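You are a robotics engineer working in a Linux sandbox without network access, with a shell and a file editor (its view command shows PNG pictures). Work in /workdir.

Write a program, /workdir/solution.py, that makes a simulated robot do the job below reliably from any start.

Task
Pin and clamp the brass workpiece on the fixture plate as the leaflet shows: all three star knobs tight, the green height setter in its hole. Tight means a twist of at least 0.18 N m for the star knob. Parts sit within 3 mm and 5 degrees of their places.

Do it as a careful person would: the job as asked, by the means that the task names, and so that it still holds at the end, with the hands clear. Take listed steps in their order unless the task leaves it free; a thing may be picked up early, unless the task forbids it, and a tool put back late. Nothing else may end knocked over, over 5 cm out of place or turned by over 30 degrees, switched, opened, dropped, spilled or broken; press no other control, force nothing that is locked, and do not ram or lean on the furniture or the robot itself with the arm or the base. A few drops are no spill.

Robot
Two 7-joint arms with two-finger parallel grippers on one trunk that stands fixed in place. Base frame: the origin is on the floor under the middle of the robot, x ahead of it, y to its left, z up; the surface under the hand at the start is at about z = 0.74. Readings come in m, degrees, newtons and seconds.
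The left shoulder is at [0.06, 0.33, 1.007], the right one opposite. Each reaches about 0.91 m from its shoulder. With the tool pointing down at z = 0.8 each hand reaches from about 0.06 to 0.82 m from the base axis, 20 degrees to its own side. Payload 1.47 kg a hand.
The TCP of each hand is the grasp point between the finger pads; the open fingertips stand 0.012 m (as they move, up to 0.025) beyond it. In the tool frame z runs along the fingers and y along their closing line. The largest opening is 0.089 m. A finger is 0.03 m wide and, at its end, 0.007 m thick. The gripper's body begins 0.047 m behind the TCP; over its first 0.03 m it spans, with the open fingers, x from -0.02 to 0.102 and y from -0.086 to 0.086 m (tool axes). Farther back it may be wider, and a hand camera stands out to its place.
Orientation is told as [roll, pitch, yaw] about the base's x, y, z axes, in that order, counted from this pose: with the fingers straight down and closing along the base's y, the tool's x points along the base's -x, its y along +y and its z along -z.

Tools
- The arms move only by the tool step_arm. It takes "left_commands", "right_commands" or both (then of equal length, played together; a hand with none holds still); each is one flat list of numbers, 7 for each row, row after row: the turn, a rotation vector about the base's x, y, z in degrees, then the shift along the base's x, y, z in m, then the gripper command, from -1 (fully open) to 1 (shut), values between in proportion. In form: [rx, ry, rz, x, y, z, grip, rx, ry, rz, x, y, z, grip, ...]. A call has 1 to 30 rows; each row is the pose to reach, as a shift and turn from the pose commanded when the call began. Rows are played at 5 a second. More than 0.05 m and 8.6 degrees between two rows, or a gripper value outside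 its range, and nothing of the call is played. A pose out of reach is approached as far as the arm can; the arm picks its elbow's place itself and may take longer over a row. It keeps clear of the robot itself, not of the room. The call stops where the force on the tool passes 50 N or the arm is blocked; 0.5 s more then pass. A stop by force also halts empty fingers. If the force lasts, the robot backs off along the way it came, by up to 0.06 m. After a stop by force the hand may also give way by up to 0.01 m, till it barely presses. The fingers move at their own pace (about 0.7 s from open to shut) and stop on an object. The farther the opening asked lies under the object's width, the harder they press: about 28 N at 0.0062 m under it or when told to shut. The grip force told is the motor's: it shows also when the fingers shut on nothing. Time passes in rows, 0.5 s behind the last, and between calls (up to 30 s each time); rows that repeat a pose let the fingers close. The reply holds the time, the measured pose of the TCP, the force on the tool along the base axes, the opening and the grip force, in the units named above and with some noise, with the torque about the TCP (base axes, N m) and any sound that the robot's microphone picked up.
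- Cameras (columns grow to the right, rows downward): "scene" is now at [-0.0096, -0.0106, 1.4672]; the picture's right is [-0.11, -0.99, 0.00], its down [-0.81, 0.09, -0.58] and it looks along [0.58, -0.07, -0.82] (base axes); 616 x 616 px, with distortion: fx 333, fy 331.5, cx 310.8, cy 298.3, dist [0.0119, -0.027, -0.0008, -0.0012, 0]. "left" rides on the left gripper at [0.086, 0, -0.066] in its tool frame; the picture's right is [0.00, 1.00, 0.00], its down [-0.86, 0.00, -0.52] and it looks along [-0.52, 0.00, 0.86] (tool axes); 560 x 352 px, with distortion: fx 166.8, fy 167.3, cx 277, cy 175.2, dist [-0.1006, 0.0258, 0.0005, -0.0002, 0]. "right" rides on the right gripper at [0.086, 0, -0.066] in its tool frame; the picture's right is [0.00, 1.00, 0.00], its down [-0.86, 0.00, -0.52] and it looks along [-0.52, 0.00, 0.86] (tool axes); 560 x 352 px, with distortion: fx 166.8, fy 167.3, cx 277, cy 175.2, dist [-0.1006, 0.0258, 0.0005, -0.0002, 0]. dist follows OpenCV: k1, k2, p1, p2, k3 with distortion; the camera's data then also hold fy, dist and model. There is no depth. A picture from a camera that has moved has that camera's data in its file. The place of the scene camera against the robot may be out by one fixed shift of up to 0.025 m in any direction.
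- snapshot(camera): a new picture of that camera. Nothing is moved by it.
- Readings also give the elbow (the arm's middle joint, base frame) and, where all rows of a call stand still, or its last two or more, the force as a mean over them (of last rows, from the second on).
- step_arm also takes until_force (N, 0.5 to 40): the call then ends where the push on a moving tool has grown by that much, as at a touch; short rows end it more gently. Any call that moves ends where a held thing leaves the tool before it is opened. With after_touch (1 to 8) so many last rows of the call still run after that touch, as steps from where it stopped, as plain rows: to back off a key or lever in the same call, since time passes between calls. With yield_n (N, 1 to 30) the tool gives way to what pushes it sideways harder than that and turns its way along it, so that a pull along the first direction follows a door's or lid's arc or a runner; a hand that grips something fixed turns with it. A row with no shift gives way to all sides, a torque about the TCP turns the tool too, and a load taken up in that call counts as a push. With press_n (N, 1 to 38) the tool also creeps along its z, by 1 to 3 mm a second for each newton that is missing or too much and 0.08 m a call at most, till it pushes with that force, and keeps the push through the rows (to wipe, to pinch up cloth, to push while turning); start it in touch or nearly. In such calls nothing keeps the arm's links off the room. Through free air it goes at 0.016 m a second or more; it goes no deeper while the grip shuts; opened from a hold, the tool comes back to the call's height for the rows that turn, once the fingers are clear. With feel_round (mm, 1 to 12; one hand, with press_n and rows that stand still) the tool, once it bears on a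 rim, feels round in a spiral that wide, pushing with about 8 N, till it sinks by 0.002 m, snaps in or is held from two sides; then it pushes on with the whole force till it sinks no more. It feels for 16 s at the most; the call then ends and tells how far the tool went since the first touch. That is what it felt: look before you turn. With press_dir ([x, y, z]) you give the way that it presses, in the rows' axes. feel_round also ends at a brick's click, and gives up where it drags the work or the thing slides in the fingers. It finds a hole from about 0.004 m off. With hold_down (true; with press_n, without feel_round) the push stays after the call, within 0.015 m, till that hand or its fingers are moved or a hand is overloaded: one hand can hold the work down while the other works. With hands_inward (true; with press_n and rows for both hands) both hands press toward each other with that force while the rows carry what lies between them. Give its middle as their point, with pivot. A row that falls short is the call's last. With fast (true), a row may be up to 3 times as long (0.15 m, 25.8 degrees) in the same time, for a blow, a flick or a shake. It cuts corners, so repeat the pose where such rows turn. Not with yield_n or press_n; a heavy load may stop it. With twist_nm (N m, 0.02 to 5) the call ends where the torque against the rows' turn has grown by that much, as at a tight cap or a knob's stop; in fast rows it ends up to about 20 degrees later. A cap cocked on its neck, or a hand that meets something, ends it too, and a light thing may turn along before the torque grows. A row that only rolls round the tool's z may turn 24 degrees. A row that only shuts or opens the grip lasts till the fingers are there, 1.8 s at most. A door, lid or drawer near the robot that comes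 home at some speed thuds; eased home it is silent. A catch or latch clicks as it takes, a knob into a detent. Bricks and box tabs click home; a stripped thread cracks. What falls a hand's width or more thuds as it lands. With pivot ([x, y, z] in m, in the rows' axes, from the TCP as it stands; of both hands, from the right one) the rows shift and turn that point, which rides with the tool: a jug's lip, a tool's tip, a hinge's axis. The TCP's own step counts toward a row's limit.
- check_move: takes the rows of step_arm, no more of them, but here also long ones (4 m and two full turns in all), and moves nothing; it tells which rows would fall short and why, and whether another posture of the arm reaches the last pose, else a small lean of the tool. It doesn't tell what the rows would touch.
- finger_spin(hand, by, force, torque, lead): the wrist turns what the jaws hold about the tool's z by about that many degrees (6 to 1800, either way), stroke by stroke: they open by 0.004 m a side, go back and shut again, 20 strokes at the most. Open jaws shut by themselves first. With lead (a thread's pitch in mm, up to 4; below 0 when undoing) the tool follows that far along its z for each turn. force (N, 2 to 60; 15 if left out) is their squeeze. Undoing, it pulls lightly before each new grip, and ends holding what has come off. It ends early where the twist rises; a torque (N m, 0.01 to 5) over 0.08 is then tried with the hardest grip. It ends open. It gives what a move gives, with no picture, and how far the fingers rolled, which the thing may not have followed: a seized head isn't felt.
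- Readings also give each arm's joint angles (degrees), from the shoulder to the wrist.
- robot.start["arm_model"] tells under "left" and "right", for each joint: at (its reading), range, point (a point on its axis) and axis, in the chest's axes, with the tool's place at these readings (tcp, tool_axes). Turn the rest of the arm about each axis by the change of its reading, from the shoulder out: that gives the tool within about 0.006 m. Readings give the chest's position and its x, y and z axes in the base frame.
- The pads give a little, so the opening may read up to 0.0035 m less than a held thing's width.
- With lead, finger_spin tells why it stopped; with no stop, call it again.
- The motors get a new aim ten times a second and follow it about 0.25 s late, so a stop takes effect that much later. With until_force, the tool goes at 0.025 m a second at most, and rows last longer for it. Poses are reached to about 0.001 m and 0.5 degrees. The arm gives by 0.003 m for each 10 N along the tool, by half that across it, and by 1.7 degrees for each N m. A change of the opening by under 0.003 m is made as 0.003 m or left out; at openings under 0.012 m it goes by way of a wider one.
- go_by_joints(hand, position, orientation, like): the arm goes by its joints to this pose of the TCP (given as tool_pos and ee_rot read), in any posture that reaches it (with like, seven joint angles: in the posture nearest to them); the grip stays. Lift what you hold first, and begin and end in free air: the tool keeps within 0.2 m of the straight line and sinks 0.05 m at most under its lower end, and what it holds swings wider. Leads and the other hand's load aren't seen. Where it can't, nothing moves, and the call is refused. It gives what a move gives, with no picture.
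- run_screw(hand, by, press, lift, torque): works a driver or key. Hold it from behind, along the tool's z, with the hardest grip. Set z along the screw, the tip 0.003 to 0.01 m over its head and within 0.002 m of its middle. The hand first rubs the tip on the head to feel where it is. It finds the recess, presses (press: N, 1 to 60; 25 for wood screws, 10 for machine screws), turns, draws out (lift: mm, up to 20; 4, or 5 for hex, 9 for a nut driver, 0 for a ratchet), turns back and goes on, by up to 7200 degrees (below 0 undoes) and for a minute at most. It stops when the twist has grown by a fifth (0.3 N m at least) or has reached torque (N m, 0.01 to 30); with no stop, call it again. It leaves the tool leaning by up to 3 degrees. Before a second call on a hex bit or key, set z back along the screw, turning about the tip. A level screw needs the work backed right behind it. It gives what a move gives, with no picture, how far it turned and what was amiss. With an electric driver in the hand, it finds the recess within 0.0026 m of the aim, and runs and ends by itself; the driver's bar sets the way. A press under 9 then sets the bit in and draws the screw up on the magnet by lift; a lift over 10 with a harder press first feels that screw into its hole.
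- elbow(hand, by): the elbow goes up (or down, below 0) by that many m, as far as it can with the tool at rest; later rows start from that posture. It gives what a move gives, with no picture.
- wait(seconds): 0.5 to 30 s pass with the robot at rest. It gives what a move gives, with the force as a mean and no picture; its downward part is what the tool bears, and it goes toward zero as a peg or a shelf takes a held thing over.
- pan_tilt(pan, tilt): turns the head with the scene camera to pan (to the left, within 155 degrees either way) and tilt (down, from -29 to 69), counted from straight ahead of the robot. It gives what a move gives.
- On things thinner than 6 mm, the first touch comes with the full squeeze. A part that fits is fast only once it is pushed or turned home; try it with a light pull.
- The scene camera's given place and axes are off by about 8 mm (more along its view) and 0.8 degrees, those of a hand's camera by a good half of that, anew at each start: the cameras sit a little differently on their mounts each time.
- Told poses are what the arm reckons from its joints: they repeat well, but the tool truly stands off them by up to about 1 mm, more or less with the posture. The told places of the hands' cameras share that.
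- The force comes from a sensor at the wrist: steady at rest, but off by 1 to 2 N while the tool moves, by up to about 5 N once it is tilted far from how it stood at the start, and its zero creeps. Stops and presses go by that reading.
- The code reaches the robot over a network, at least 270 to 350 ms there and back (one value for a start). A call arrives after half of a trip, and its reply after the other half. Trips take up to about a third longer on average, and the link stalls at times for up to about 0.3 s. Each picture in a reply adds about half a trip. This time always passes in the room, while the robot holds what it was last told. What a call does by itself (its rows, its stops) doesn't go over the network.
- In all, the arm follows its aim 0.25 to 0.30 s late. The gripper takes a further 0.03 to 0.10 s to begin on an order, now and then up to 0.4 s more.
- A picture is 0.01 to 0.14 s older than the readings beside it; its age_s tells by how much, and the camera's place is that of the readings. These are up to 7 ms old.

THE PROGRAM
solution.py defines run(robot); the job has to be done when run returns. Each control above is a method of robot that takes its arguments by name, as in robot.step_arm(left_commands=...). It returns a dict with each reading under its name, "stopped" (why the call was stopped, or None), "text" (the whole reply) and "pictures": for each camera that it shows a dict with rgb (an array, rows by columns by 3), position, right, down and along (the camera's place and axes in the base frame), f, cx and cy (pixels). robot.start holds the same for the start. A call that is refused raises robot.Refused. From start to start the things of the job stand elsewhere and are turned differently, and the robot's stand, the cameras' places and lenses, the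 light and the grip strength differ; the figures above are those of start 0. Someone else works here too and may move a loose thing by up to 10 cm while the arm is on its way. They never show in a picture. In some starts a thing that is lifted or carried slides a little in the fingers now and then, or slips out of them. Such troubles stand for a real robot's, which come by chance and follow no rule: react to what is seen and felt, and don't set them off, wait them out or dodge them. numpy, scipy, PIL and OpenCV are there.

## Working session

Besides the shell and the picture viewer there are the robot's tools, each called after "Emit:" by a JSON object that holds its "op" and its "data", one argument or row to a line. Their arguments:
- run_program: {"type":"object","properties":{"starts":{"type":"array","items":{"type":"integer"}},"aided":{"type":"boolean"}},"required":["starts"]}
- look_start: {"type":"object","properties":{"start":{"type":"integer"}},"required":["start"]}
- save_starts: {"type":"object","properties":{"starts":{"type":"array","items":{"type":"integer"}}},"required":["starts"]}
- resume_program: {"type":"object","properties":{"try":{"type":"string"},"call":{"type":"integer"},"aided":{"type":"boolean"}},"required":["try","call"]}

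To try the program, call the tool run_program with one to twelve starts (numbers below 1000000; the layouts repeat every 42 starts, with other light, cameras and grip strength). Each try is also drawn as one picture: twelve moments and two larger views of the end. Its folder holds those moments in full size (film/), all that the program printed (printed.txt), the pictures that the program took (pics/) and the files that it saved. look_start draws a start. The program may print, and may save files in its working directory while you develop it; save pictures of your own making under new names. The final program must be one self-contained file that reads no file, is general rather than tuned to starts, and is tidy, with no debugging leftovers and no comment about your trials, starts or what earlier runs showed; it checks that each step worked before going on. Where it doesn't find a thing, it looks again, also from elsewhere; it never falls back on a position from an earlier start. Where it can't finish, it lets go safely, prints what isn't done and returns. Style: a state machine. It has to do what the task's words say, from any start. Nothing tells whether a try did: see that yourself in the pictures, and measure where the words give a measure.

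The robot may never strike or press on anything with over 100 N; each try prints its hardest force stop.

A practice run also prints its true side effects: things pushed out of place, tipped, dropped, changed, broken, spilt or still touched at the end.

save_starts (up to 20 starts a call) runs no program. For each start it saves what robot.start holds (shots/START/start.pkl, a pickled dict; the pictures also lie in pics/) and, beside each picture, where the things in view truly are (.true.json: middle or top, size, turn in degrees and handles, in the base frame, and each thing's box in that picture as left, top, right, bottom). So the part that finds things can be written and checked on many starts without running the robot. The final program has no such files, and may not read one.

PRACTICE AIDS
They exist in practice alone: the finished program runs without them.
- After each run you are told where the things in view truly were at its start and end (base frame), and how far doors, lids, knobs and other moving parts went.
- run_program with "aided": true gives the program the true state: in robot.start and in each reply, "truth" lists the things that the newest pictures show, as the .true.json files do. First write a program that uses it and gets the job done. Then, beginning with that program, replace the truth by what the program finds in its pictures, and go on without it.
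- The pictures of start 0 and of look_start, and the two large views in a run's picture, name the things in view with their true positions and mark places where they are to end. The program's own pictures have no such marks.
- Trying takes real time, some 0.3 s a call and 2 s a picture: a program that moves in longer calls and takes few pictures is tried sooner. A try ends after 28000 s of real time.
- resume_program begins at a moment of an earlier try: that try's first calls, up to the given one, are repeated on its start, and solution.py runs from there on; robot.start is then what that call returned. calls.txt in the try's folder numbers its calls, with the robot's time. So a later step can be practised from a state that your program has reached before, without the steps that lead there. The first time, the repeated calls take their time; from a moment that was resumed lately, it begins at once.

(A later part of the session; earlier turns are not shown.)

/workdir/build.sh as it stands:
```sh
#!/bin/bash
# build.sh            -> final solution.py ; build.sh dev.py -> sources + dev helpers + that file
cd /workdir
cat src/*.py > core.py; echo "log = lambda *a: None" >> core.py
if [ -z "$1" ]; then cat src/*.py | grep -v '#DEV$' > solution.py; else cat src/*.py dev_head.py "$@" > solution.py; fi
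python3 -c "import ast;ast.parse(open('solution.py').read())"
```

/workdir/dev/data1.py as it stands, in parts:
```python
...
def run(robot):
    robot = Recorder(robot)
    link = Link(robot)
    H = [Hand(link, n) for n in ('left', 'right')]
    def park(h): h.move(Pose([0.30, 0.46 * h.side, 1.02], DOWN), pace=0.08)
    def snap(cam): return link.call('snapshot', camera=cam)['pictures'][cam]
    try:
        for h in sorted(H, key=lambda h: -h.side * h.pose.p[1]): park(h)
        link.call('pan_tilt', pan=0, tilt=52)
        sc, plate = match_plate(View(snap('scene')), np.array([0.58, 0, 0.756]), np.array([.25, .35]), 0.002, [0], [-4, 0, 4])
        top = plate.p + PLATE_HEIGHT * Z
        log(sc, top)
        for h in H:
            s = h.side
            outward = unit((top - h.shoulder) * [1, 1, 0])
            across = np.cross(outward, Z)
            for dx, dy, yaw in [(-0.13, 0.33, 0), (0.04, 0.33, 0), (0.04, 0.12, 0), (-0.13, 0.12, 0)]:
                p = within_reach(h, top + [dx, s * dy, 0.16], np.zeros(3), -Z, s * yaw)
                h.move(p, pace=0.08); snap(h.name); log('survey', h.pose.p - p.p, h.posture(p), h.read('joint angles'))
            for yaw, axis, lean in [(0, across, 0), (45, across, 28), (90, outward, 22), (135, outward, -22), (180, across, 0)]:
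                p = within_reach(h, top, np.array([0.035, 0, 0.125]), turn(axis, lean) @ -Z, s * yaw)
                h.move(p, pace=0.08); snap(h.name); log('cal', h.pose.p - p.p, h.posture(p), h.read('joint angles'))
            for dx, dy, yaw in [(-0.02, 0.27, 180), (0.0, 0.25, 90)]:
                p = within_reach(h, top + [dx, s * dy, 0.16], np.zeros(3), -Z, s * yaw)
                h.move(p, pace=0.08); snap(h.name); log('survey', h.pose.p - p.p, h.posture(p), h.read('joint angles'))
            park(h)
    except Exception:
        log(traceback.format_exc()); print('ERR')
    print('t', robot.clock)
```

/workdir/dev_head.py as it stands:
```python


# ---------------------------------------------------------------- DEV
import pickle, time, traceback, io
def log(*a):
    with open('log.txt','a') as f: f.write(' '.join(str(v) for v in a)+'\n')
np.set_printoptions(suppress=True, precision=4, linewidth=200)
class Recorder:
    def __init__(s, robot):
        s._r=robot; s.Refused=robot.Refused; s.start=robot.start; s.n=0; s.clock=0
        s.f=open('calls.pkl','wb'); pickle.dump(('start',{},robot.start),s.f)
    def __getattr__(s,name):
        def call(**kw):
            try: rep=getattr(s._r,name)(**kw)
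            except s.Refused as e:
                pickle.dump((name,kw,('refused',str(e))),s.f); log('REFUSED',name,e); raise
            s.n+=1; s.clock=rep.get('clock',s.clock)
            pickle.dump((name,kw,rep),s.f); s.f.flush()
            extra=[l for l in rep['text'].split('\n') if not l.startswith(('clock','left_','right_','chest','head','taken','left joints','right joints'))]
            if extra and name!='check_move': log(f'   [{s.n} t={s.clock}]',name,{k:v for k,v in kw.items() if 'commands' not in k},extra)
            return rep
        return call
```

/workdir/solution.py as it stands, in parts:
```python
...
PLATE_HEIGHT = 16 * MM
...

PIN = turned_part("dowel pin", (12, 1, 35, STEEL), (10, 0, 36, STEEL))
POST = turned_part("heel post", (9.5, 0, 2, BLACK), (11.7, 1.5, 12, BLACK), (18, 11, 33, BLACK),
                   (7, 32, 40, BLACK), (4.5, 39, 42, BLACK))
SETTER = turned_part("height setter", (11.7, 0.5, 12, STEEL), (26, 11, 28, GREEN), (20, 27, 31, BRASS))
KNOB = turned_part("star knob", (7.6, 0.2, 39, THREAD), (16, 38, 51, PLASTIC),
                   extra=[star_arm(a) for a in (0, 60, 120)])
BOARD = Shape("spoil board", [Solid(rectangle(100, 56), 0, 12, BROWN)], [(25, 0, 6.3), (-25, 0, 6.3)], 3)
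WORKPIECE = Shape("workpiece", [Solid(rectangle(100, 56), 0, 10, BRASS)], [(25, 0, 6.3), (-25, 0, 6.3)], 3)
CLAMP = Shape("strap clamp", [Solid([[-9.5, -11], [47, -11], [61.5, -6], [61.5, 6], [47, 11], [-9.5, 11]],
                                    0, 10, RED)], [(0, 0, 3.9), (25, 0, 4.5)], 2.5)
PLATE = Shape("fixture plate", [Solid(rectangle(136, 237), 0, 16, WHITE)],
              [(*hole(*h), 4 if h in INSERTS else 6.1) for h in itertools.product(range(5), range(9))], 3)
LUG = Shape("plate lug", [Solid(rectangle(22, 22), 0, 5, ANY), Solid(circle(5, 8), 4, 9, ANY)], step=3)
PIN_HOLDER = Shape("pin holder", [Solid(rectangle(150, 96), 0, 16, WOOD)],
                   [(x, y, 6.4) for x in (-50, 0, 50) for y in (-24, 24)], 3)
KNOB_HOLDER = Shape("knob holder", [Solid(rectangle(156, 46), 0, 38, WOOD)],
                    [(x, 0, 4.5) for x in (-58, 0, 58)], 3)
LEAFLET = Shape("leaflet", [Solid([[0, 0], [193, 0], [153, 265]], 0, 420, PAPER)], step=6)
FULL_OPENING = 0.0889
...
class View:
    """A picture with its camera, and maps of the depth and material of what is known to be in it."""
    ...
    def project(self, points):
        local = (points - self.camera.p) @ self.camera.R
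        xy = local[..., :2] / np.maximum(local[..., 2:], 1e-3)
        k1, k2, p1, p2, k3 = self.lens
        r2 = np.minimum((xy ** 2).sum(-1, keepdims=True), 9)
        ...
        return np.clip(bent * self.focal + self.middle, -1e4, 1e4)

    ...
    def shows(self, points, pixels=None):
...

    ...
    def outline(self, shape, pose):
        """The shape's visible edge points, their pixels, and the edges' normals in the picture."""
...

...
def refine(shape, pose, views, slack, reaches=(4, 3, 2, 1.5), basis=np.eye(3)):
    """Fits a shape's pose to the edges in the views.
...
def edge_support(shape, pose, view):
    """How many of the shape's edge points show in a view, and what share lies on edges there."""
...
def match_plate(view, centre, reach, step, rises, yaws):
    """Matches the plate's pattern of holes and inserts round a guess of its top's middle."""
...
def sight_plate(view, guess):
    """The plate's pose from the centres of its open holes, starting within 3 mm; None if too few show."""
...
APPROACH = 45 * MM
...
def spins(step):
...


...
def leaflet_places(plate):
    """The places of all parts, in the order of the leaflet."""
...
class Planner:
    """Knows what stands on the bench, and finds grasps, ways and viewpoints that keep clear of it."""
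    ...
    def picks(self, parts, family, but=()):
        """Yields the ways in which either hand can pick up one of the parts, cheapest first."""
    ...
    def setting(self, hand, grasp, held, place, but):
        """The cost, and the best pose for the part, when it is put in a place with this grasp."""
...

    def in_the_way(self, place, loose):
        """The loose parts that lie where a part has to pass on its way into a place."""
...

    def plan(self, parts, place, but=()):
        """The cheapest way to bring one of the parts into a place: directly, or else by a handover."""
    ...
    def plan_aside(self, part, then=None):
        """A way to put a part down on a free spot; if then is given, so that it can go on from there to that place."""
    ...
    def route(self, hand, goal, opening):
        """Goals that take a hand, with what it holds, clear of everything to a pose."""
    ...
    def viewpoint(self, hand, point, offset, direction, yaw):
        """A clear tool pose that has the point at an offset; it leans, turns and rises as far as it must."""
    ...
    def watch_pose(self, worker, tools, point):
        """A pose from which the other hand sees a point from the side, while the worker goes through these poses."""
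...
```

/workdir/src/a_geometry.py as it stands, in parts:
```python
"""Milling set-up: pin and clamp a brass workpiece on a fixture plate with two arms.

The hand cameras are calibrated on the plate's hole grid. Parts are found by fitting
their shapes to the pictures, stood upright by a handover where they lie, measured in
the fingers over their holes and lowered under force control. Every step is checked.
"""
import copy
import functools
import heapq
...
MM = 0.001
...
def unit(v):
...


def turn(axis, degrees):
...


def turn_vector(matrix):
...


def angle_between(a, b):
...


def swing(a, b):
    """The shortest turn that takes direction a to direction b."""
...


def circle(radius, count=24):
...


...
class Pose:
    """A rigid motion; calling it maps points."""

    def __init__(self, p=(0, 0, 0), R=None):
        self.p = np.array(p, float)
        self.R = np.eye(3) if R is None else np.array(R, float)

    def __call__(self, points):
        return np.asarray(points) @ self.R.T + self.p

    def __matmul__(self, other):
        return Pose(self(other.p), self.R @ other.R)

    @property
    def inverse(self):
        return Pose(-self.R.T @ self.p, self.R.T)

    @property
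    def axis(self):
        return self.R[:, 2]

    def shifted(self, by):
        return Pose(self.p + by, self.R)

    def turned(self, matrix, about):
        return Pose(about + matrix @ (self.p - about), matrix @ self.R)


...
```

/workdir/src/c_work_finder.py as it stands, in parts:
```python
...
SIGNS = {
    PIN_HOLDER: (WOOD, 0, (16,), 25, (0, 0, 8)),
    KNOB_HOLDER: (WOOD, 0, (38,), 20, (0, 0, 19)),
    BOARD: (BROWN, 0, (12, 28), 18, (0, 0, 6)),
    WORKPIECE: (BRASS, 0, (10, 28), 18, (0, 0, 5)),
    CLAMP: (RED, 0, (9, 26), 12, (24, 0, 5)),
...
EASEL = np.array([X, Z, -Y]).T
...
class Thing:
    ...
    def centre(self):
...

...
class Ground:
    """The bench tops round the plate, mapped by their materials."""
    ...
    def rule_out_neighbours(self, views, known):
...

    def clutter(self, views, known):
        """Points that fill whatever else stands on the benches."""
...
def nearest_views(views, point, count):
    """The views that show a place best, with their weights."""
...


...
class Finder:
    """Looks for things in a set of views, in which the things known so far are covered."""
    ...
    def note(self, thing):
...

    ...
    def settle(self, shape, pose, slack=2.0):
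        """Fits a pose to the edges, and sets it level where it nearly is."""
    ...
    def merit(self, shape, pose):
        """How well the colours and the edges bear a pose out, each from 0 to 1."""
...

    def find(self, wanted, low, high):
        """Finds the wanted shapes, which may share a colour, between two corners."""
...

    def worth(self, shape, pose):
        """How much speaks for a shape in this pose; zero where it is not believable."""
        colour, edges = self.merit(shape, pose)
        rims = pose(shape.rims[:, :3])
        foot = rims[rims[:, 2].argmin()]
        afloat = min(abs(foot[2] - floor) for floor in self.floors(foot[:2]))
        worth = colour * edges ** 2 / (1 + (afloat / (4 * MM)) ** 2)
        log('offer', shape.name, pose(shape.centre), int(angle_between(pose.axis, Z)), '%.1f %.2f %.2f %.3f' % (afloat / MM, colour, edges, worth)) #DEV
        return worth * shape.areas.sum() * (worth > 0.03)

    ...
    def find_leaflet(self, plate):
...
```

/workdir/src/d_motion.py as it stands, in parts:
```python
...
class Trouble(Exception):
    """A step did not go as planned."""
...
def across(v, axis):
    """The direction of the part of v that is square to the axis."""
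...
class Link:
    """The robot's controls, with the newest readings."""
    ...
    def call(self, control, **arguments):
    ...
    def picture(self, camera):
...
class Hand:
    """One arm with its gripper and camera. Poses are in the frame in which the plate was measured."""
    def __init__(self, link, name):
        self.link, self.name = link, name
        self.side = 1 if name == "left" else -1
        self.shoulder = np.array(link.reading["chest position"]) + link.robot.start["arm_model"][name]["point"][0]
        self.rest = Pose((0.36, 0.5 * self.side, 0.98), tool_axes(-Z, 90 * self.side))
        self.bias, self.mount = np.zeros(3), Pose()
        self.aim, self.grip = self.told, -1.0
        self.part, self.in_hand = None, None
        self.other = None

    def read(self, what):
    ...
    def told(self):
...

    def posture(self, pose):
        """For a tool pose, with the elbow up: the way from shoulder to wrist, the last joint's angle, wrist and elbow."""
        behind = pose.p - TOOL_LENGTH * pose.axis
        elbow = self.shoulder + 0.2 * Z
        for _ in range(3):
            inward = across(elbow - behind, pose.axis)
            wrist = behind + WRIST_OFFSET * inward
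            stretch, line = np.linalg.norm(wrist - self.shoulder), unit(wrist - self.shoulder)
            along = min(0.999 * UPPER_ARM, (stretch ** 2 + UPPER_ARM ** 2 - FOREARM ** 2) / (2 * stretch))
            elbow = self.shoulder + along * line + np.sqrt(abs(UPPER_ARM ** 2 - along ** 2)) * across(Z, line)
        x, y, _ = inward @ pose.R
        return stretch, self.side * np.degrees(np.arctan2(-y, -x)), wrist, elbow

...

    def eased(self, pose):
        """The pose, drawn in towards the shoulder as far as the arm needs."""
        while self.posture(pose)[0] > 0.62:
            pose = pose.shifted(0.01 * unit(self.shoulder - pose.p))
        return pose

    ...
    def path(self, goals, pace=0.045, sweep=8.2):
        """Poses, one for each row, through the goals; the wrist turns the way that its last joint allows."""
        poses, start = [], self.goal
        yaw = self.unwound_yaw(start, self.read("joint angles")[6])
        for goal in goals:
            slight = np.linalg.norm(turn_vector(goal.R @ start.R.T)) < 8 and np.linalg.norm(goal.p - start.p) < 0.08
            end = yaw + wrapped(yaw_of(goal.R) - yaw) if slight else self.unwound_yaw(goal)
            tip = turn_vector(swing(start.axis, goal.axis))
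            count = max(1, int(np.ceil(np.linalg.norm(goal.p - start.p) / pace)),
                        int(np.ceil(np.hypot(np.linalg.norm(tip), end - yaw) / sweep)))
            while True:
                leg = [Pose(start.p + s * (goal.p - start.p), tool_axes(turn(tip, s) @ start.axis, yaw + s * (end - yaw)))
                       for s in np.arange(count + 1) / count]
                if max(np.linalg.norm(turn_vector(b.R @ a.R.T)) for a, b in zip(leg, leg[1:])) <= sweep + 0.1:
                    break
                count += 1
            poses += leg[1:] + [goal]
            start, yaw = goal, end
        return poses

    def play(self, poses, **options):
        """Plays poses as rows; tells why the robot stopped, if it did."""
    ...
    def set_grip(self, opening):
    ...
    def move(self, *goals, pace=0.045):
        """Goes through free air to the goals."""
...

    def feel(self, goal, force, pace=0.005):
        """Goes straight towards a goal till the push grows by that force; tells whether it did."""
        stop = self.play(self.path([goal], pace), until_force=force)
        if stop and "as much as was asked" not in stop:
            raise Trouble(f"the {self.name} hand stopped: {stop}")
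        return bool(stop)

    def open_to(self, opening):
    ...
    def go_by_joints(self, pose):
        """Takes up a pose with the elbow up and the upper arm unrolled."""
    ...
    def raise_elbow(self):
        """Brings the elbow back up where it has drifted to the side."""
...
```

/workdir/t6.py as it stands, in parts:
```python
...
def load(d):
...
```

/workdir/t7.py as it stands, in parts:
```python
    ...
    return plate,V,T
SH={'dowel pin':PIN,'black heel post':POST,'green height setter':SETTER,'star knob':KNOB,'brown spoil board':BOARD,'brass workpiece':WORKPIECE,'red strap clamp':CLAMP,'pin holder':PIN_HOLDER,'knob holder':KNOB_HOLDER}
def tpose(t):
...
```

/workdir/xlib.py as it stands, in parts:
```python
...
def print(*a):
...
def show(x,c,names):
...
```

```bash
cd /workdir; cat > src/f_job.py <<'E'


# ---------------------------------------------------------------- the job

KIT = [[PIN_HOLDER], [KNOB_HOLDER], [BOARD], [WORKPIECE], [CLAMP] * 3, [SETTER], [KNOB] * 3 + [POST] * 3, [PIN] * 2]
HOLDERS = (PIN_HOLDER, KNOB_HOLDER)
THREAD_PITCH, TIGHT_TWIST = 1.25, 0.3
MAX_MISHAPS = 30


def backed(tool, distance):
    return tool.shifted(-distance * tool.axis)


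def misplacement(shape, pose, goal):
    """How far a pose is from a goal, in metres and degrees; turns that leave the shape alike do not count."""
    if shape.round:
        angle = angle_between(pose.axis, goal.axis)
    else:
        angle = min(np.linalg.norm(turn_vector(pose.R @ (goal @ spin).R.T)) for spin in spins(360 if shape is CLAMP else 180))
    return np.linalg.norm(pose(shape.centre) - goal(shape.centre)), angle


class Job:
    """The state machine: each state does one thing, checks it, and returns the next state."""

    def __init__(self, robot):
        self.link = Link(robot)
        self.hands = left, right = Hand(self.link, "left"), Hand(self.link, "right")
        left.other, right.other = right, left
        self.planner, self.places, self.plan, self.hand = None, [], None, None
        self.mishaps = self.surveys = 0
        self.suspect = None

    def run(self):
        state = self.stand_back
        while state:
            log('STATE', state.__name__, self.link.reading['clock'], self.link.robot.n, round(time.process_time())) #DEV
            checkpoint(self, state) #DEV
            try:
                state = state()
            except Trouble as trouble:
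                print(f"{state.__name__}: {trouble}")
                log('TROUBLE', trouble) #DEV
                self.mishaps += 1
                state = self.recover if self.mishaps < MAX_MISHAPS else self.finish

    # ---- moving and looking

    def travel(self, hand, goal, opening=None):
        """Takes a hand along a clear way to a pose."""
        if opening is not None:
            hand.set_grip(opening)
        hand.raise_elbow()
        hand.move(*self.planner.route(hand, goal, max(hand.opening, opening or 0)))

    def send_to_rest(self, *hands):
        for hand in hands:
            if np.linalg.norm(hand.goal.p - hand.rest.p) > 0.01:
                self.travel(hand, hand.rest, None if hand.part else FULL_OPENING)

    def tour(self, hand, stops):
        """Pictures from a hand's camera at those of the stops that it can reach."""
        self.send_to_rest(hand.other)
        views = []
        for stop in stops:
            pose = self.planner.viewpoint(hand, *stop)
            if pose:
                self.travel(hand, pose, FULL_OPENING)
                views.append(hand.view())
        return views

    def finder(self, views, but=()):
        """A finder for new views, which are first lined up on the plate's holes where enough of them show."""
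        plate = self.planner.plate
        finder = Finder(views, self.planner.ground, [t for t in self.planner.things if t not in but])
        for view in views:
            seen = sight_plate(view, plate)
            log('      sight', seen and ((seen.p - plate.p) / MM, turn_vector(seen.R @ plate.R.T).round(2))) #DEV
            if seen and np.linalg.norm(seen.p - plate.p) < 3 * MM and np.linalg.norm(turn_vector(seen.R @ plate.R.T)) < 1:
                view.camera = plate @ seen.inverse @ view.camera
        return finder

    def loose_parts(self):
        placed = [place.part for place in self.places]
        return [t for t in self.planner.things if t.shape in SIGNS and t.shape not in HOLDERS and t not in placed]

    # ---- getting to know the bench

    def stand_back(self):
        for hand in sorted(self.hands, key=lambda hand: -hand.side * hand.pose.p[1]):
            hand.go_by_joints(hand.rest)
        return self.locate_plate

    def locate_plate(self):
        for pan, tilt in ((0, 52), (12, 46), (-12, 58)):
            self.link.call("pan_tilt", pan=pan, tilt=tilt)
            score, plate = match_plate(View(self.link.picture("scene")), np.array([0.6, 0, 0.756]),
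                                       np.array([0.27, 0.35]), 2 * MM, [0], [-4, 0, 4])
            log('plate', score, plate.p) #DEV
            if score > 0.45:
                self.planner = Planner(self.hands, plate)
                self.planner.things = [Thing(LEAFLET, Pose(plate.p + (0.15, y, 0), EASEL)) for y in (0, 0.42)]
                return self.calibrate
        raise Trouble("the fixture plate is not in sight")

    def survey_stops(self, hand, spots):
        top = self.planner.plate.p + PLATE_HEIGHT * Z
        return [(top + (x, hand.side * y, 0.16), np.zeros(3), -Z, hand.side * yaw) for x, y, yaw in spots]

    def calibrate(self):
        """Measures how each hand's camera sits, and where the plate is, while taking a first look round."""
        guess, tours, plates = self.planner.plate, [], []
        top = guess.p + PLATE_HEIGHT * Z
        for hand in self.hands:
            hand.mount, hand.bias = Pose(), np.zeros(3)
            outward = across(top - hand.shoulder, Z)
            sideways = np.cross(outward, Z)
            slants = [(0, sideways, 0), (45, sideways, 28), (90, outward, 22), (135, outward, -22), (180, sideways, 0)]
            views = self.tour(hand, self.survey_stops(hand, [(-0.13, 0.33, 20), (0.04, 0.33, 20), (0.04, 0.12, 0), (-0.13, 0.12, 0)]))
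            close = self.tour(hand, [(top, np.array([0.035, 0, 0.125]), turn(axis, lean) @ -Z, hand.side * yaw)
                                     for yaw, axis, lean in slants])
            views += close + self.tour(hand, self.survey_stops(hand, [(0, 0.27, 180), (0, 0.25, 90)]))
            seen = [(view, match_plate(view, top, 0.06, 2 * MM, np.arange(-12, 13, 8) * MM, [0])[1]) for view in close]
            for _ in range(2):
                sightings = [(view.told, view.camera.inverse @ pose) for view, start in seen
                             for pose in [sight_plate(view, start)] if pose]
                if len(sightings) < 3:
                    raise Trouble(f"the {hand.name} camera sees too little of the plate")
                hand.mount, plate, misfits = calibrate(sightings)
                for view in views:
                    view.camera = view.told @ hand.mount
                seen = [(view, plate) for view in views]
            log('calibration', hand.mount.p / MM, turn_vector(hand.mount.R), plate.p, turn_vector(plate.R), misfits.round(2)) #DEV
            if np.sum(misfits < 1) < 4:
                raise Trouble(f"the {hand.name} camera's pictures of the plate disagree")
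            tours.append(views)
            plates.append(plate)
        plate = Pose(np.mean([p.p for p in plates], 0), turn(Z, np.mean([turn_vector(p.R)[2] for p in plates])))
        for hand, views, own in zip(self.hands, tours, plates):
            hand.bias = plate.p - own.p
            for view in views:
                view.camera = view.camera.shifted(hand.bias)
        self.planner.plate, self.places = plate, leaflet_places(plate)
        self.map_bench(tours[0] + tours[1])
        return self.choose

    def map_bench(self, views):
        """Finds everything afresh in views of the whole bench."""
        planner, plate = self.planner, self.planner.plate
        ground = planner.ground = Ground(views, plate)
        known = [Thing(PLATE, plate)] + [Thing(LUG, plate @ Pose(side * 0.1295 * Y)) for side in (1, -1)]
        finder = Finder(views, ground, known + [place.part for place in self.places if place.part])
        finder.find_leaflet(plate)
        for shapes in KIT:
            if KNOB in shapes:
                ground.rule_out_neighbours(views, finder.known)
                finder = Finder(views, ground, finder.known)
            finder.find_missing(shapes, plate.p[:2] - (0.22, 0.46), plate.p[:2] + (0.33, 0.43))
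        planner.things, planner.clutter = finder.known, ground.clutter(views, finder.known)
        log_things(self) #DEV

    def survey(self):
        """Looks over the whole bench again, each time from other places."""
        self.surveys += 1
        if self.surveys > 4:
            return self.finish
        shift, views = 0.025 * (-1) ** self.surveys * (1 + self.surveys // 3), []
        for hand in self.hands:
            spots = [(-0.13, 0.36, 20), (-0.12, 0.12, 0), (0.02, 0.05, 30), (0.12, 0.16, 20), (0.12, 0.33, 20),
                     (0.1, 0.3, 100), (0.08, 0.25, 180), (-0.08, 0.25, 180), (0, 0.2, 270)]
            views += self.tour(hand, self.survey_stops(hand, [(x + shift, y - shift, yaw) for x, y, yaw in spots]))
        self.map_bench(views)
        return self.choose

    def search(self):
        """Looks round a spot where something was not as expected."""
        planner, spot = self.planner, np.r_[self.suspect[:2], self.planner.plate.p[2] + 0.16]
        hand = min(self.hands, key=lambda hand: np.linalg.norm(spot - hand.shoulder))
        views = self.tour(hand, [(spot + (x, hand.side * y, 0), np.zeros(3), -Z, hand.side * yaw) for x, y, yaw in
                                 [(-0.04, 0.07, 20), (-0.04, -0.07, 0), (0.07, -0.05, 45), (0.05, 0.03, 110), (0, 0, 190)]])
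        near = [t for t in planner.things if t.shape in SIGNS and np.linalg.norm(t.centre[:2] - spot[:2]) < 0.16]
        finder = self.finder(views, near)
        for thing in sorted(near, key=lambda t: t.centre[2]):
            pose = finder.settle(thing.shape, thing.pose)
            if finder.worth(thing.shape, pose) or not nearest_views(views, thing.centre, 1):
                thing.pose = pose
                finder.note(thing)
        for place in self.places:
            if place.part and (place.part not in finder.known or not self.is_seated(place, place.part.pose)):
                place.part, place.done = None, False
        for shapes in KIT:
            finder.find_missing(shapes, spot[:2] - 0.17, spot[:2] + 0.17)
        planner.things, self.suspect = finder.known, None
        log_things(self) #DEV
        return self.choose

    # ---- bringing one part to its place

    @staticmethod
    def is_seated(place, pose):
        sunk = np.clip(place.pose.p[2] - pose.p[2], 0, 8 * MM) * (place.shape is KNOB)
        if place.shape is PIN and pose.axis[2] < 0:
            pose = pose @ Pose(PIN.height * Z, turn(X, 180))
        way, angle = misplacement(place.shape, pose.shifted(sunk * Z), place.pose)
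        return way < 2.5 * MM and angle < 4.5

    def choose(self):
        """Decides what to do for the leaflet's next step."""
        planner, loose = self.planner, self.loose_parts()
        place = next((place for place in self.places if not place.done), None)
        if place is None:
            return self.finish
        blockers = planner.in_the_way(place, loose)
        for part in blockers:
            if part.shape is place.shape and self.is_seated(place, part.pose):
                place.part, place.done = part, place.shape is not KNOB
                return self.choose
        if place.part:
            self.plan = SimpleNamespace(place=place)
            return self.tighten
        parts = blockers[:1] or [part for part in loose if part.shape is place.shape]
        if not parts:
            return self.survey
        if len(blockers) > 1 or parts[0].shape is not place.shape:
            self.plan = planner.plan_aside(parts[0])
        else:
            self.plan = planner.plan(parts, place)
            if not self.plan.pick:
                neighbours = sorted(set(loose) - set(parts), key=lambda t: min(np.linalg.norm(t.centre - p.centre) for p in parts))
                asides = itertools.chain((planner.plan_aside(part, place) for part in parts),
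                                         (planner.plan_aside(part) for part in neighbours[:2]))
                self.plan = next(filter(None, asides), None)
        if not self.plan:
            self.suspect = parts[0].centre
            raise Trouble(f"no way to grip a {parts[0].shape.name}")
        log('PLAN', place.label, self.plan.place.label, round(self.plan.cost, 1), self.plan.pick.hand.name, self.plan.pick.part.centre, 'handover' * bool(self.plan.handover)) #DEV
        return self.fetch

    def fetch(self):
        """Takes a last look at the part, grips it and lifts it."""
        pick = self.plan.pick
        hand, part, grasp = pick.hand, pick.part, pick.grasp
        self.hand, self.grasp, self.suspect, part.pose = hand, grasp, part.centre, pick.pose
        self.send_to_rest(hand.other)
        self.travel(hand, hand.eased(backed(part.pose @ pick.held, APPROACH), 0.64), grasp.opening)
        finder = self.finder([hand.view()], (part,))
        pose = refine(part.shape, part.pose, finder.views, [1.5, 1.5, 0.3, 0.7, 0.7, 3])
        log_fit('fetch', finder, part.shape, part.pose, pose) #DEV
        if not finder.worth(part.shape, pose):
            self.planner.things.remove(part)
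            raise Trouble(f"the {part.shape.name} is not where it was")
        part.pose = pose
        tool = pose @ pick.held
        if hand.feel(backed(tool, 0.7 * APPROACH), tool, force=5):
            if np.linalg.norm(hand.pose.p - tool.p) > 2 * MM:
                raise Trouble(f"the fingers met something on the way to the {part.shape.name}")
            hand.move(backed(hand.goal, 0.5 * MM))
        self.take(hand, part, grasp)
        hand.move(hand.goal.shifted(0.03 * Z), pace=0.012)
        self.check_hold(hand)
        return self.hand_over if self.plan.handover else self.align if self.plan.place.lead else self.put_down

    def take(self, hand, part, grasp):
        hand.open_to(0)
        if not -4 * MM < hand.opening - grasp.width < (5.5 if grasp.width == 28 * MM else 2) * MM:
            raise Trouble(f"the {part.shape.name} is not between the {hand.name} fingers")
        hand.part, hand.in_hand, hand.width = part, hand.pose.inverse @ part.pose, hand.opening

    def check_hold(self, hand):
        self.suspect = hand.pose.p
        hand.part.pose = hand.pose @ hand.in_hand
        if not hand.holds:
            raise Trouble(f"the {hand.part.shape.name} has slipped out")

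    def measure(self, hand, views):
        """Finds how a part sits in the fingers; returns a finder for these views."""
        part, tool = hand.part, hand.pose
        finder = self.finder(views, (part,))
        expected = tool @ hand.in_hand
        pose = finder.track(part.shape, expected, tool)
        log_fit('measure', finder, part.shape, expected, pose, tool) #DEV
        part.pose, hand.in_hand = pose, tool.inverse @ pose
        return finder

    def hand_over(self):
        """Passes a lying part to the other hand, which takes it by its top."""
        giver, taker, meeting = self.hand, self.hand.other, self.plan.handover
        part = giver.part
        self.travel(giver, meeting.pose @ self.plan.pick.held)
        self.check_hold(giver)
        self.travel(taker, backed(meeting.pose @ meeting.held, APPROACH), meeting.grasp.opening)
        self.check_hold(giver)
        self.measure(giver, [giver.view(), taker.view()])
        tool = part.pose @ meeting.held
        if taker.feel(backed(tool, 0.7 * APPROACH), tool, force=5):
            raise Trouble("the hands met at the handover")
        self.take(taker, part, meeting.grasp)
        giver.part, self.hand, self.grasp = None, taker, meeting.grasp
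        giver.open_to(self.plan.pick.grasp.width + 16 * MM)
        giver.move(backed(giver.goal, 0.06), pace=0.015)
        self.check_hold(taker)
        self.send_to_rest(giver)
        return self.align

    def align(self):
        """Holds the part just over its place, and corrects it by the pictures of both hands."""
        hand, place, planner = self.hand, self.plan.place, self.planner
        part = hand.part
        self.target = planner.setting(hand, self.grasp, hand.in_hand.inverse, place, (part,))[1]
        if not self.target:
            raise Trouble(f"the {part.shape.name} cannot be set down as it is held")
        tools = [self.tool_over(place.lead + 0.012), self.tool_over(0)]
        self.travel(hand, tools[0])
        self.check_hold(hand)
        post = planner.watch_pose(hand, tools, self.target.p + (place.lead + 0.012) * Z)
        if post:
            self.travel(hand.other, post, FULL_OPENING)
        self.watchers = [hand] + [hand.other] * bool(post)
        for look in range(4):
            self.check_hold(hand)
            self.measure(hand, [watcher.view() for watcher in self.watchers])
            goal = self.tool_over(place.lead + 0.004)
            off = np.linalg.norm((part.pose.p - self.target.p)[:2])
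            log('   off', (part.pose.p - self.target.p) / MM, turn_vector(part.pose.R @ self.target.R.T).round(2)) #DEV
            if look and off < 0.7 * MM and misplacement(part.shape, part.pose, self.target)[1] < 0.8:
                break
            if hand.feel(goal, force=5):
                hand.move(hand.goal.shifted(0.006 * Z))
        return self.insert

    def tool_over(self, height):
        return self.target.shifted(height * Z) @ self.hand.in_hand.inverse

    def insert(self):
        """Lowers the part till it sits."""
        hand, place = self.hand, self.plan.place
        final = self.tool_over(0)
        touched = hand.feel(self.tool_over(place.lead + 0.0015), self.tool_over(-0.002), force=7, pace=0.0015)
        short = hand.pose.p[2] - final.p[2]
        log('   inserted', touched, round(short / MM, 2), hand.read('force'), hand.read('moment')) #DEV
        self.check_hold(hand)
        if short > 1.5 * MM:
            hand.move(self.tool_over(place.lead + 0.006), pace=0.005)
            raise Trouble(f"the {place.shape.name} sticks {short / MM:.0f} mm short of its seat")
        return self.release

    def release(self):
        """Lets go, draws back, and sees whether the part sits."""
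        hand, place = self.hand, self.plan.place
        part, hand.part = hand.part, None
        hand.open_to(self.grasp.opening)
        hand.move(backed(hand.goal, 0.03), pace=0.01)
        finder = self.finder([watcher.view() for watcher in self.watchers], (part,))
        part.pose = refine(part.shape, self.target, finder.views, [1, 1, 1, 2, 2, 2])
        log_fit('seated', finder, part.shape, self.target, part.pose) #DEV
        self.send_to_rest(hand.other)
        if not finder.worth(part.shape, part.pose) or (place.label and not self.is_seated(place, part.pose)):
            raise Trouble(f"the {part.shape.name} does not sit as it should")
        place.part, place.done, self.suspect = part, place.shape is not KNOB, None
        return self.choose

    def put_down(self):
        """Lays the part on a free spot."""
        hand, self.target = self.hand, self.plan.place.pose
        self.travel(hand, self.tool_over(0.02))
        self.check_hold(hand)
        hand.feel(self.tool_over(-0.004), force=3, pace=0.002)
        hand.part.pose, hand.part = self.target, None
        hand.open_to(self.grasp.opening + 0.004)
        hand.move(backed(hand.goal, 0.03), pace=0.01)
        return self.choose

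    def tighten(self):
        """Screws a knob down till the twist is reached."""
        place, planner = self.plan.place, self.planner
        knob = place.part
        _, pick = next(planner.picks([knob], setting_grasps), (0, None))
        if not pick:
            raise Trouble("no way to grip the knob")
        hand = self.hand = pick.hand
        upright = Pose(np.r_[place.pose.p[:2], knob.pose.p[2]], swing(knob.pose.axis, Z) @ knob.pose.R)
        tool = upright @ pick.held
        self.send_to_rest(hand.other)
        self.travel(hand, backed(tool, 0.03), pick.grasp.opening)
        hand.feel(tool, force=5)
        for _ in range(4):
            reply = self.link.call("finger_spin", hand=hand.name, by=1800, force=15, torque=TIGHT_TWIST, lead=THREAD_PITCH)
            log('   spin', hand.told.p - hand.aim.p, hand.read('moment'), hand.opening, hand.read('joint angles')) #DEV
            hand.aim = hand.told
            if "twist" in reply["text"]:
                break
        hand.set_grip(0.045)
        hand.move(backed(hand.goal, 0.03), pace=0.01)
        knob.pose = upright.shifted(-0.006 * Z)
        place.done = True
        return self.choose

    # ---- mishaps and the end

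    def recover(self):
        """Gets the hands free or goes on with what they hold, and has a look at what went wrong."""
        if not self.places:
            return self.stand_back
        self.planner.doubt = 1.5
        for hand in self.hands:
            if hand.part and not hand.holds:
                self.suspect = hand.pose.p
                self.planner.things.remove(hand.part)
                hand.part = None
            if not hand.part:
                hand.set_grip(max(hand.opening, 0.02) + 0.006)
                hand.play(hand.path([backed(hand.goal, 0.04)], 0.01))
        if any(hand.part for hand in self.hands):
            self.send_to_rest(self.hand.other)
            if self.plan.handover and self.hand is self.plan.pick.hand:
                return self.hand_over
            return self.align if self.plan.place.lead else self.put_down
        return self.choose if self.suspect is None else self.search

    def finish(self):
        """Takes the hands away and tells what is left undone."""
        for hand in self.hands:
            try:
                self.send_to_rest(hand)
            except Trouble as trouble:
                print(trouble)
        undone = [place.label for place in self.places if not place.done]
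        print("Not done: " + ", ".join(undone) if undone or not self.places else "The set-up is complete.")


def run(robot):
    Job(robot).run()
E
python3 - <<'E'
s=open('src/d_motion.py').read()
s=s.replace('''    def eased(self, pose):
        """The pose, drawn in towards the shoulder as far as the arm needs."""
        while self.posture(pose)[0] > 0.62:
            pose = pose.shifted(0.01 * unit(self.shoulder - pose.p))''','''    def eased(self, pose, stretch=0.62):
        """The pose, drawn in towards the shoulder as far as the arm needs."""
        while self.posture(pose)[0] > stretch:
            pose = pose.shifted(0.003 * across(self.shoulder - pose.p, Z))''')
s=s.replace("def feel(self, goal, force, pace=0.005):","def feel(self, *goals, force, pace=0.005):").replace("self.path([goal], pace), until_force","self.path(goals, pace), until_force").replace("Goes straight towards a goal till","Goes through the goals till")
s=s.replace("self.part, self.in_hand = None, None","self.part, self.in_hand, self.width = None, None, 0")
s=s.replace('''    def posture(self, pose):''','''    @property
    def holds(self):
        return self.part is not None and self.opening > 0.6 * self.width

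    def posture(self, pose):''')
open('src/d_motion.py','w').write(s)
s=open('src/c_work_finder.py').read()
s=s.replace('''    def worth(self, shape, pose):''','''    def find_missing(self, shapes, low, high):
        missing = collections.Counter(shapes) - collections.Counter(thing.shape for thing in self.known)
        return self.find(missing.elements(), low, high)

    def track(self, shape, pose, tool):
        """The pose of a part between the fingers, where it may have slid or pitched."""
        def fit(start):
            found = refine(shape, start, self.views, [3, 1, 3, 1.5, 5, 1.5], basis=tool.R)
            return np.prod(np.maximum(self.merit(shape, found), 0.01)), found
        return fit(pose)[1]

    def worth(self, shape, pose):''')
open('src/c_work_finder.py','w').write(s)
s=open('src/a_geometry.py').read()
s=s.replace("import copy\n","import collections\n")
open('src/a_geometry.py','w').write(s)
E
cat >> dev_head.py <<'E'

import os
TRUTH={}
NAMES={'dowel pin':PIN,'black heel post':POST,'green height setter':SETTER,'star knob':KNOB,'brown spoil board':BOARD,'brass workpiece':WORKPIECE,'red strap clamp':CLAMP,'pin holder':PIN_HOLDER,'knob holder':KNOB_HOLDER}
def log_things(job):
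    for t in job.planner.things:
        if t.shape in SIGNS or t.shape is LEAFLET: log('   thing',t.shape.name,t.centre.round(3),int(angle_between(t.pose.axis,Z)))
FITS=[0]
def log_fit(tag,finder,shape,before,pose,tool=None):
    B=np.eye(3) if tool is None else tool.R
    FITS[0]+=1
    log('   fit',FITS[0],tag,shape.name,((pose(shape.centre)-before(shape.centre))@B/MM).round(2),(turn_vector(pose.R@before.R.T)@B).round(2),'merit',np.round(finder.merit(shape,pose),2),[round(edge_support(shape,pose,v)[1],2) for v in finder.views])
    ims=[]
    for v in finder.views:
        pts,px,_=v.outline(shape,pose); ok=v.shows(pts,px); c=v.project(pose(shape.centre))
        r=max(30,np.abs(px-c).max()*1.25); k=150/r
        im=cv2.warpAffine(v.rgb,np.array([[k,0,150-k*c[0]],[0,k,150-k*c[1]]]),(300,300),flags=cv2.INTER_CUBIC)
        im=(255*(im/255.)**0.7).astype(np.uint8)
        for p,o in zip(px,ok):
            if o: cv2.circle(im,tuple(np.round((p-c)*k+150).astype(int).tolist()),0,(255,0,255),-1)
        cv2.putText(im,f'{FITS[0]} {tag}',(3,14),0,.5,(255,255,0)); ims.append(im)
    cv2.imwrite(f'fit_{FITS[0]:03d}.jpg',np.hstack(ims)[...,::-1],[cv2.IMWRITE_JPEG_QUALITY,92])
SHAPES={k:v for k,v in list(globals().items()) if isinstance(v,Shape)}
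class Pk(pickle.Pickler):
    def persistent_id(s,o):
        if isinstance(o,Shape): return next(k for k,v in SHAPES.items() if v is o)
        if isinstance(o,Recorder): return 'robot'
        if isinstance(o,type) and o.__name__ in ('Pose','Thing','Ground','Planner','Place','Grasp','Hand','Link','Job','View','Solid') and o is globals()[o.__name__]: return 'class:'+o.__name__
class Un(pickle.Unpickler):
    def persistent_load(s,k): return s.robot if k=='robot' else globals()[k[6:]] if k.startswith('class:') else SHAPES[k]
def checkpoint(job,state):
    if job.places:
        r=job.link.reading; job.link.reading={k:v for k,v in r.items() if k!='pictures'}
        os.makedirs('ck',exist_ok=True)
        with open(f'ck/{job.link.robot.n:04d}.pkl','wb') as f: Pk(f).dump((job,state.__name__))
    if STOP(job,state.__name__): raise SystemError('stop')
STOP=lambda job,name: False
RESUME=None
def run(robot):
    robot=Recorder(robot)
    try:
        if RESUME:
            u=Un(open(f'/workdir/runs/{RESUME[0]}/ck/{RESUME[1]:04d}.pkl','rb')); u.robot=robot; job,name=u.load(); robot.n=RESUME[1]
            job.stand_back=getattr(job,RESUME[2] if len(RESUME)>2 else name); first=job.stand_back
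            def once():
                del job.stand_back; return first
            job.stand_back=once
        else: job=Job(robot)
        job.run()
    except Exception as e:
        log(traceback.format_exc()); print('ERR',repr(e)[:200])
    print('t',robot.clock,'cpu',round(time.process_time()))
E
cat > dev/full.py <<'E'
STOP=lambda job,name: job.mishaps>=4
E
./build.sh dev/full.py; python3 -m pyflakes solution.py 2>&1 | head
```

```text
python3.13: No module named pyflakes
```

Emit:
{"op": "run_program", "data": {
  "starts": [1,24],
  "aided": true
}}

```text
start 1: the program ran to its end; ended at 234 s after 119 calls; force stops 0; side effects: fx dowel1 is still touched; picture: runs/010_start1/film.png
truly, at the start (base frame, m): dowel pin middle [0.533, 0.169, 0.758], turned -73.0 degrees; dowel pin middle [0.493, 0.157, 0.758], turned 85.0 degrees; brown spoil board middle [0.536, -0.365, 0.746], turned 63.0 degrees; brass workpiece middle [0.416, -0.261, 0.745], turned -9.0 degrees; black heel post middle [0.719, 0.306, 0.761], turned -106.0 degrees; red strap clamp middle [0.407, 0.199, 0.745], turned 158.0 degrees; black heel post middle [0.674, -0.051, 0.761], turned 123.0 degrees; red strap clamp middle [0.389, 0.123, 0.745], turned 157.0 degrees; black heel post middle [0.452, 0.319, 0.761], turned 20.0 degrees; red strap clamp middle [0.414, 0.035, 0.745], turned -130.0 degrees; green height setter middle [0.684, 0.056, 0.755], turned 42.0 degrees; star knob middle [0.456, -0.173, 0.754], turned 121.0 degrees; star knob middle [0.558, -0.214, 0.754], turned 140.0 degrees; star knob middle [0.437, -0.349, 0.754], turned -63.0 degrees; knob holder middle [0.633, -0.26, 0.759], turned -90.0 degrees; tallest rib middle [0.44, -0.506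, 0.807], turned -90.0 degrees
truly, at the end (base frame, m): dowel pin middle [0.544, 0.015, 0.762], turned -72.0 degrees; dowel pin middle [0.547, 0.017, 0.798], turned -155.0 degrees; brown spoil board middle [0.536, -0.365, 0.746], turned 63.0 degrees; brass workpiece middle [0.416, -0.261, 0.745], turned -9.0 degrees; black heel post middle [0.719, 0.306, 0.761], turned -106.0 degrees; red strap clamp middle [0.407, 0.199, 0.745], turned 158.0 degrees; black heel post middle [0.674, -0.051, 0.761], turned 123.0 degrees; red strap clamp middle [0.389, 0.123, 0.745], turned 157.0 degrees; black heel post middle [0.452, 0.319, 0.761], turned 20.0 degrees; red strap clamp middle [0.414, 0.035, 0.745], turned -130.0 degrees; green height setter middle [0.684, 0.056, 0.755], turned 42.0 degrees; star knob middle [0.456, -0.173, 0.754], turned 121.0 degrees; star knob middle [0.558, -0.214, 0.754], turned 140.0 degrees; star knob middle [0.437, -0.349, 0.754], turned -63.0 degrees; pin holder middle [0.613, 0.235, 0.748], turned -90.0 degrees; clamping leaflet middle [0.832, -0.03, 0.873], turned -87.0 degrees
release: the dowel pin does not sit as it should
insert: the dowel pin sticks 32 mm short of its seat
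align: the dowel pin cannot be set down as it is held
align: the dowel pin cannot be set down as it is held
ERR SystemError('stop')
t 234.1 cpu 28

start 24: the program ran to its end; ended at 288 s after 154 calls; force stops 0; side effects: fx dowel0 is still touched; picture: runs/010_start24/film.png
truly, at the start (base frame, m): dowel pin middle [0.481, 0.176, 0.758], turned -125.0 degrees; dowel pin middle [0.528, 0.224, 0.758], turned -91.0 degrees; brown spoil board middle [0.467, -0.409, 0.746], turned 165.0 degrees; brass workpiece middle [0.439, -0.222, 0.745], turned -7.0 degrees; black heel post middle [0.683, 0.129, 0.761], turned 107.0 degrees; red strap clamp middle [0.402, 0.054, 0.745], turned -11.0 degrees; black heel post middle [0.466, 0.276, 0.761], turned -102.0 degrees; red strap clamp middle [0.419, 0.135, 0.745], turned -112.0 degrees; black heel post middle [0.723, 0.257, 0.761], turned 36.0 degrees; red strap clamp middle [0.449, -0.045, 0.745], turned -55.0 degrees; green height setter middle [0.657, -0.062, 0.755], turned -156.0 degrees; star knob middle [0.56, -0.25, 0.754], turned 49.0 degrees; star knob middle [0.408, -0.133, 0.754], turned 75.0 degrees; star knob middle [0.576, -0.353, 0.754], turned 139.0 degrees; knob holder middle [0.633, -0.31, 0.759], turned -90.0 degrees; pin holder middle [0.613, 0.185, 0.748], turned -90.0 degrees
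truly, at the end (base frame, m): dowel pin middle [0.546, -0.036, 0.798], turned 147.0 degrees; dowel pin middle [0.544, -0.035, 0.762], turned -146.0 degrees; brown spoil board middle [0.467, -0.409, 0.746], turned 165.0 degrees; brass workpiece middle [0.439, -0.222, 0.745], turned -7.0 degrees; black heel post middle [0.683, 0.129, 0.761], turned 107.0 degrees; red strap clamp middle [0.402, 0.054, 0.745], turned -11.0 degrees; black heel post middle [0.466, 0.276, 0.761], turned -102.0 degrees; red strap clamp middle [0.419, 0.135, 0.745], turned -112.0 degrees; black heel post middle [0.723, 0.257, 0.761], turned 36.0 degrees; red strap clamp middle [0.449, -0.045, 0.745], turned -55.0 degrees; green height setter middle [0.657, -0.062, 0.755], turned -156.0 degrees; star knob middle [0.56, -0.25, 0.754], turned 49.0 degrees; star knob middle [0.408, -0.133, 0.754], turned 75.0 degrees; star knob middle [0.576, -0.353, 0.754], turned 139.0 degrees; pin holder middle [0.613, 0.185, 0.748], turned -90.0 degrees; clamping leaflet middle [0.799, -0.12, 0.873], turned -92.0 degrees
insert: the dowel pin sticks 2 mm short of its seat
release: the dowel pin does not sit as it should
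insert: the dowel pin sticks 28 mm short of its seat
insert: the dowel pin sticks 30 mm short of its seat
ERR SystemError('stop')
t 288.2 cpu 30
```

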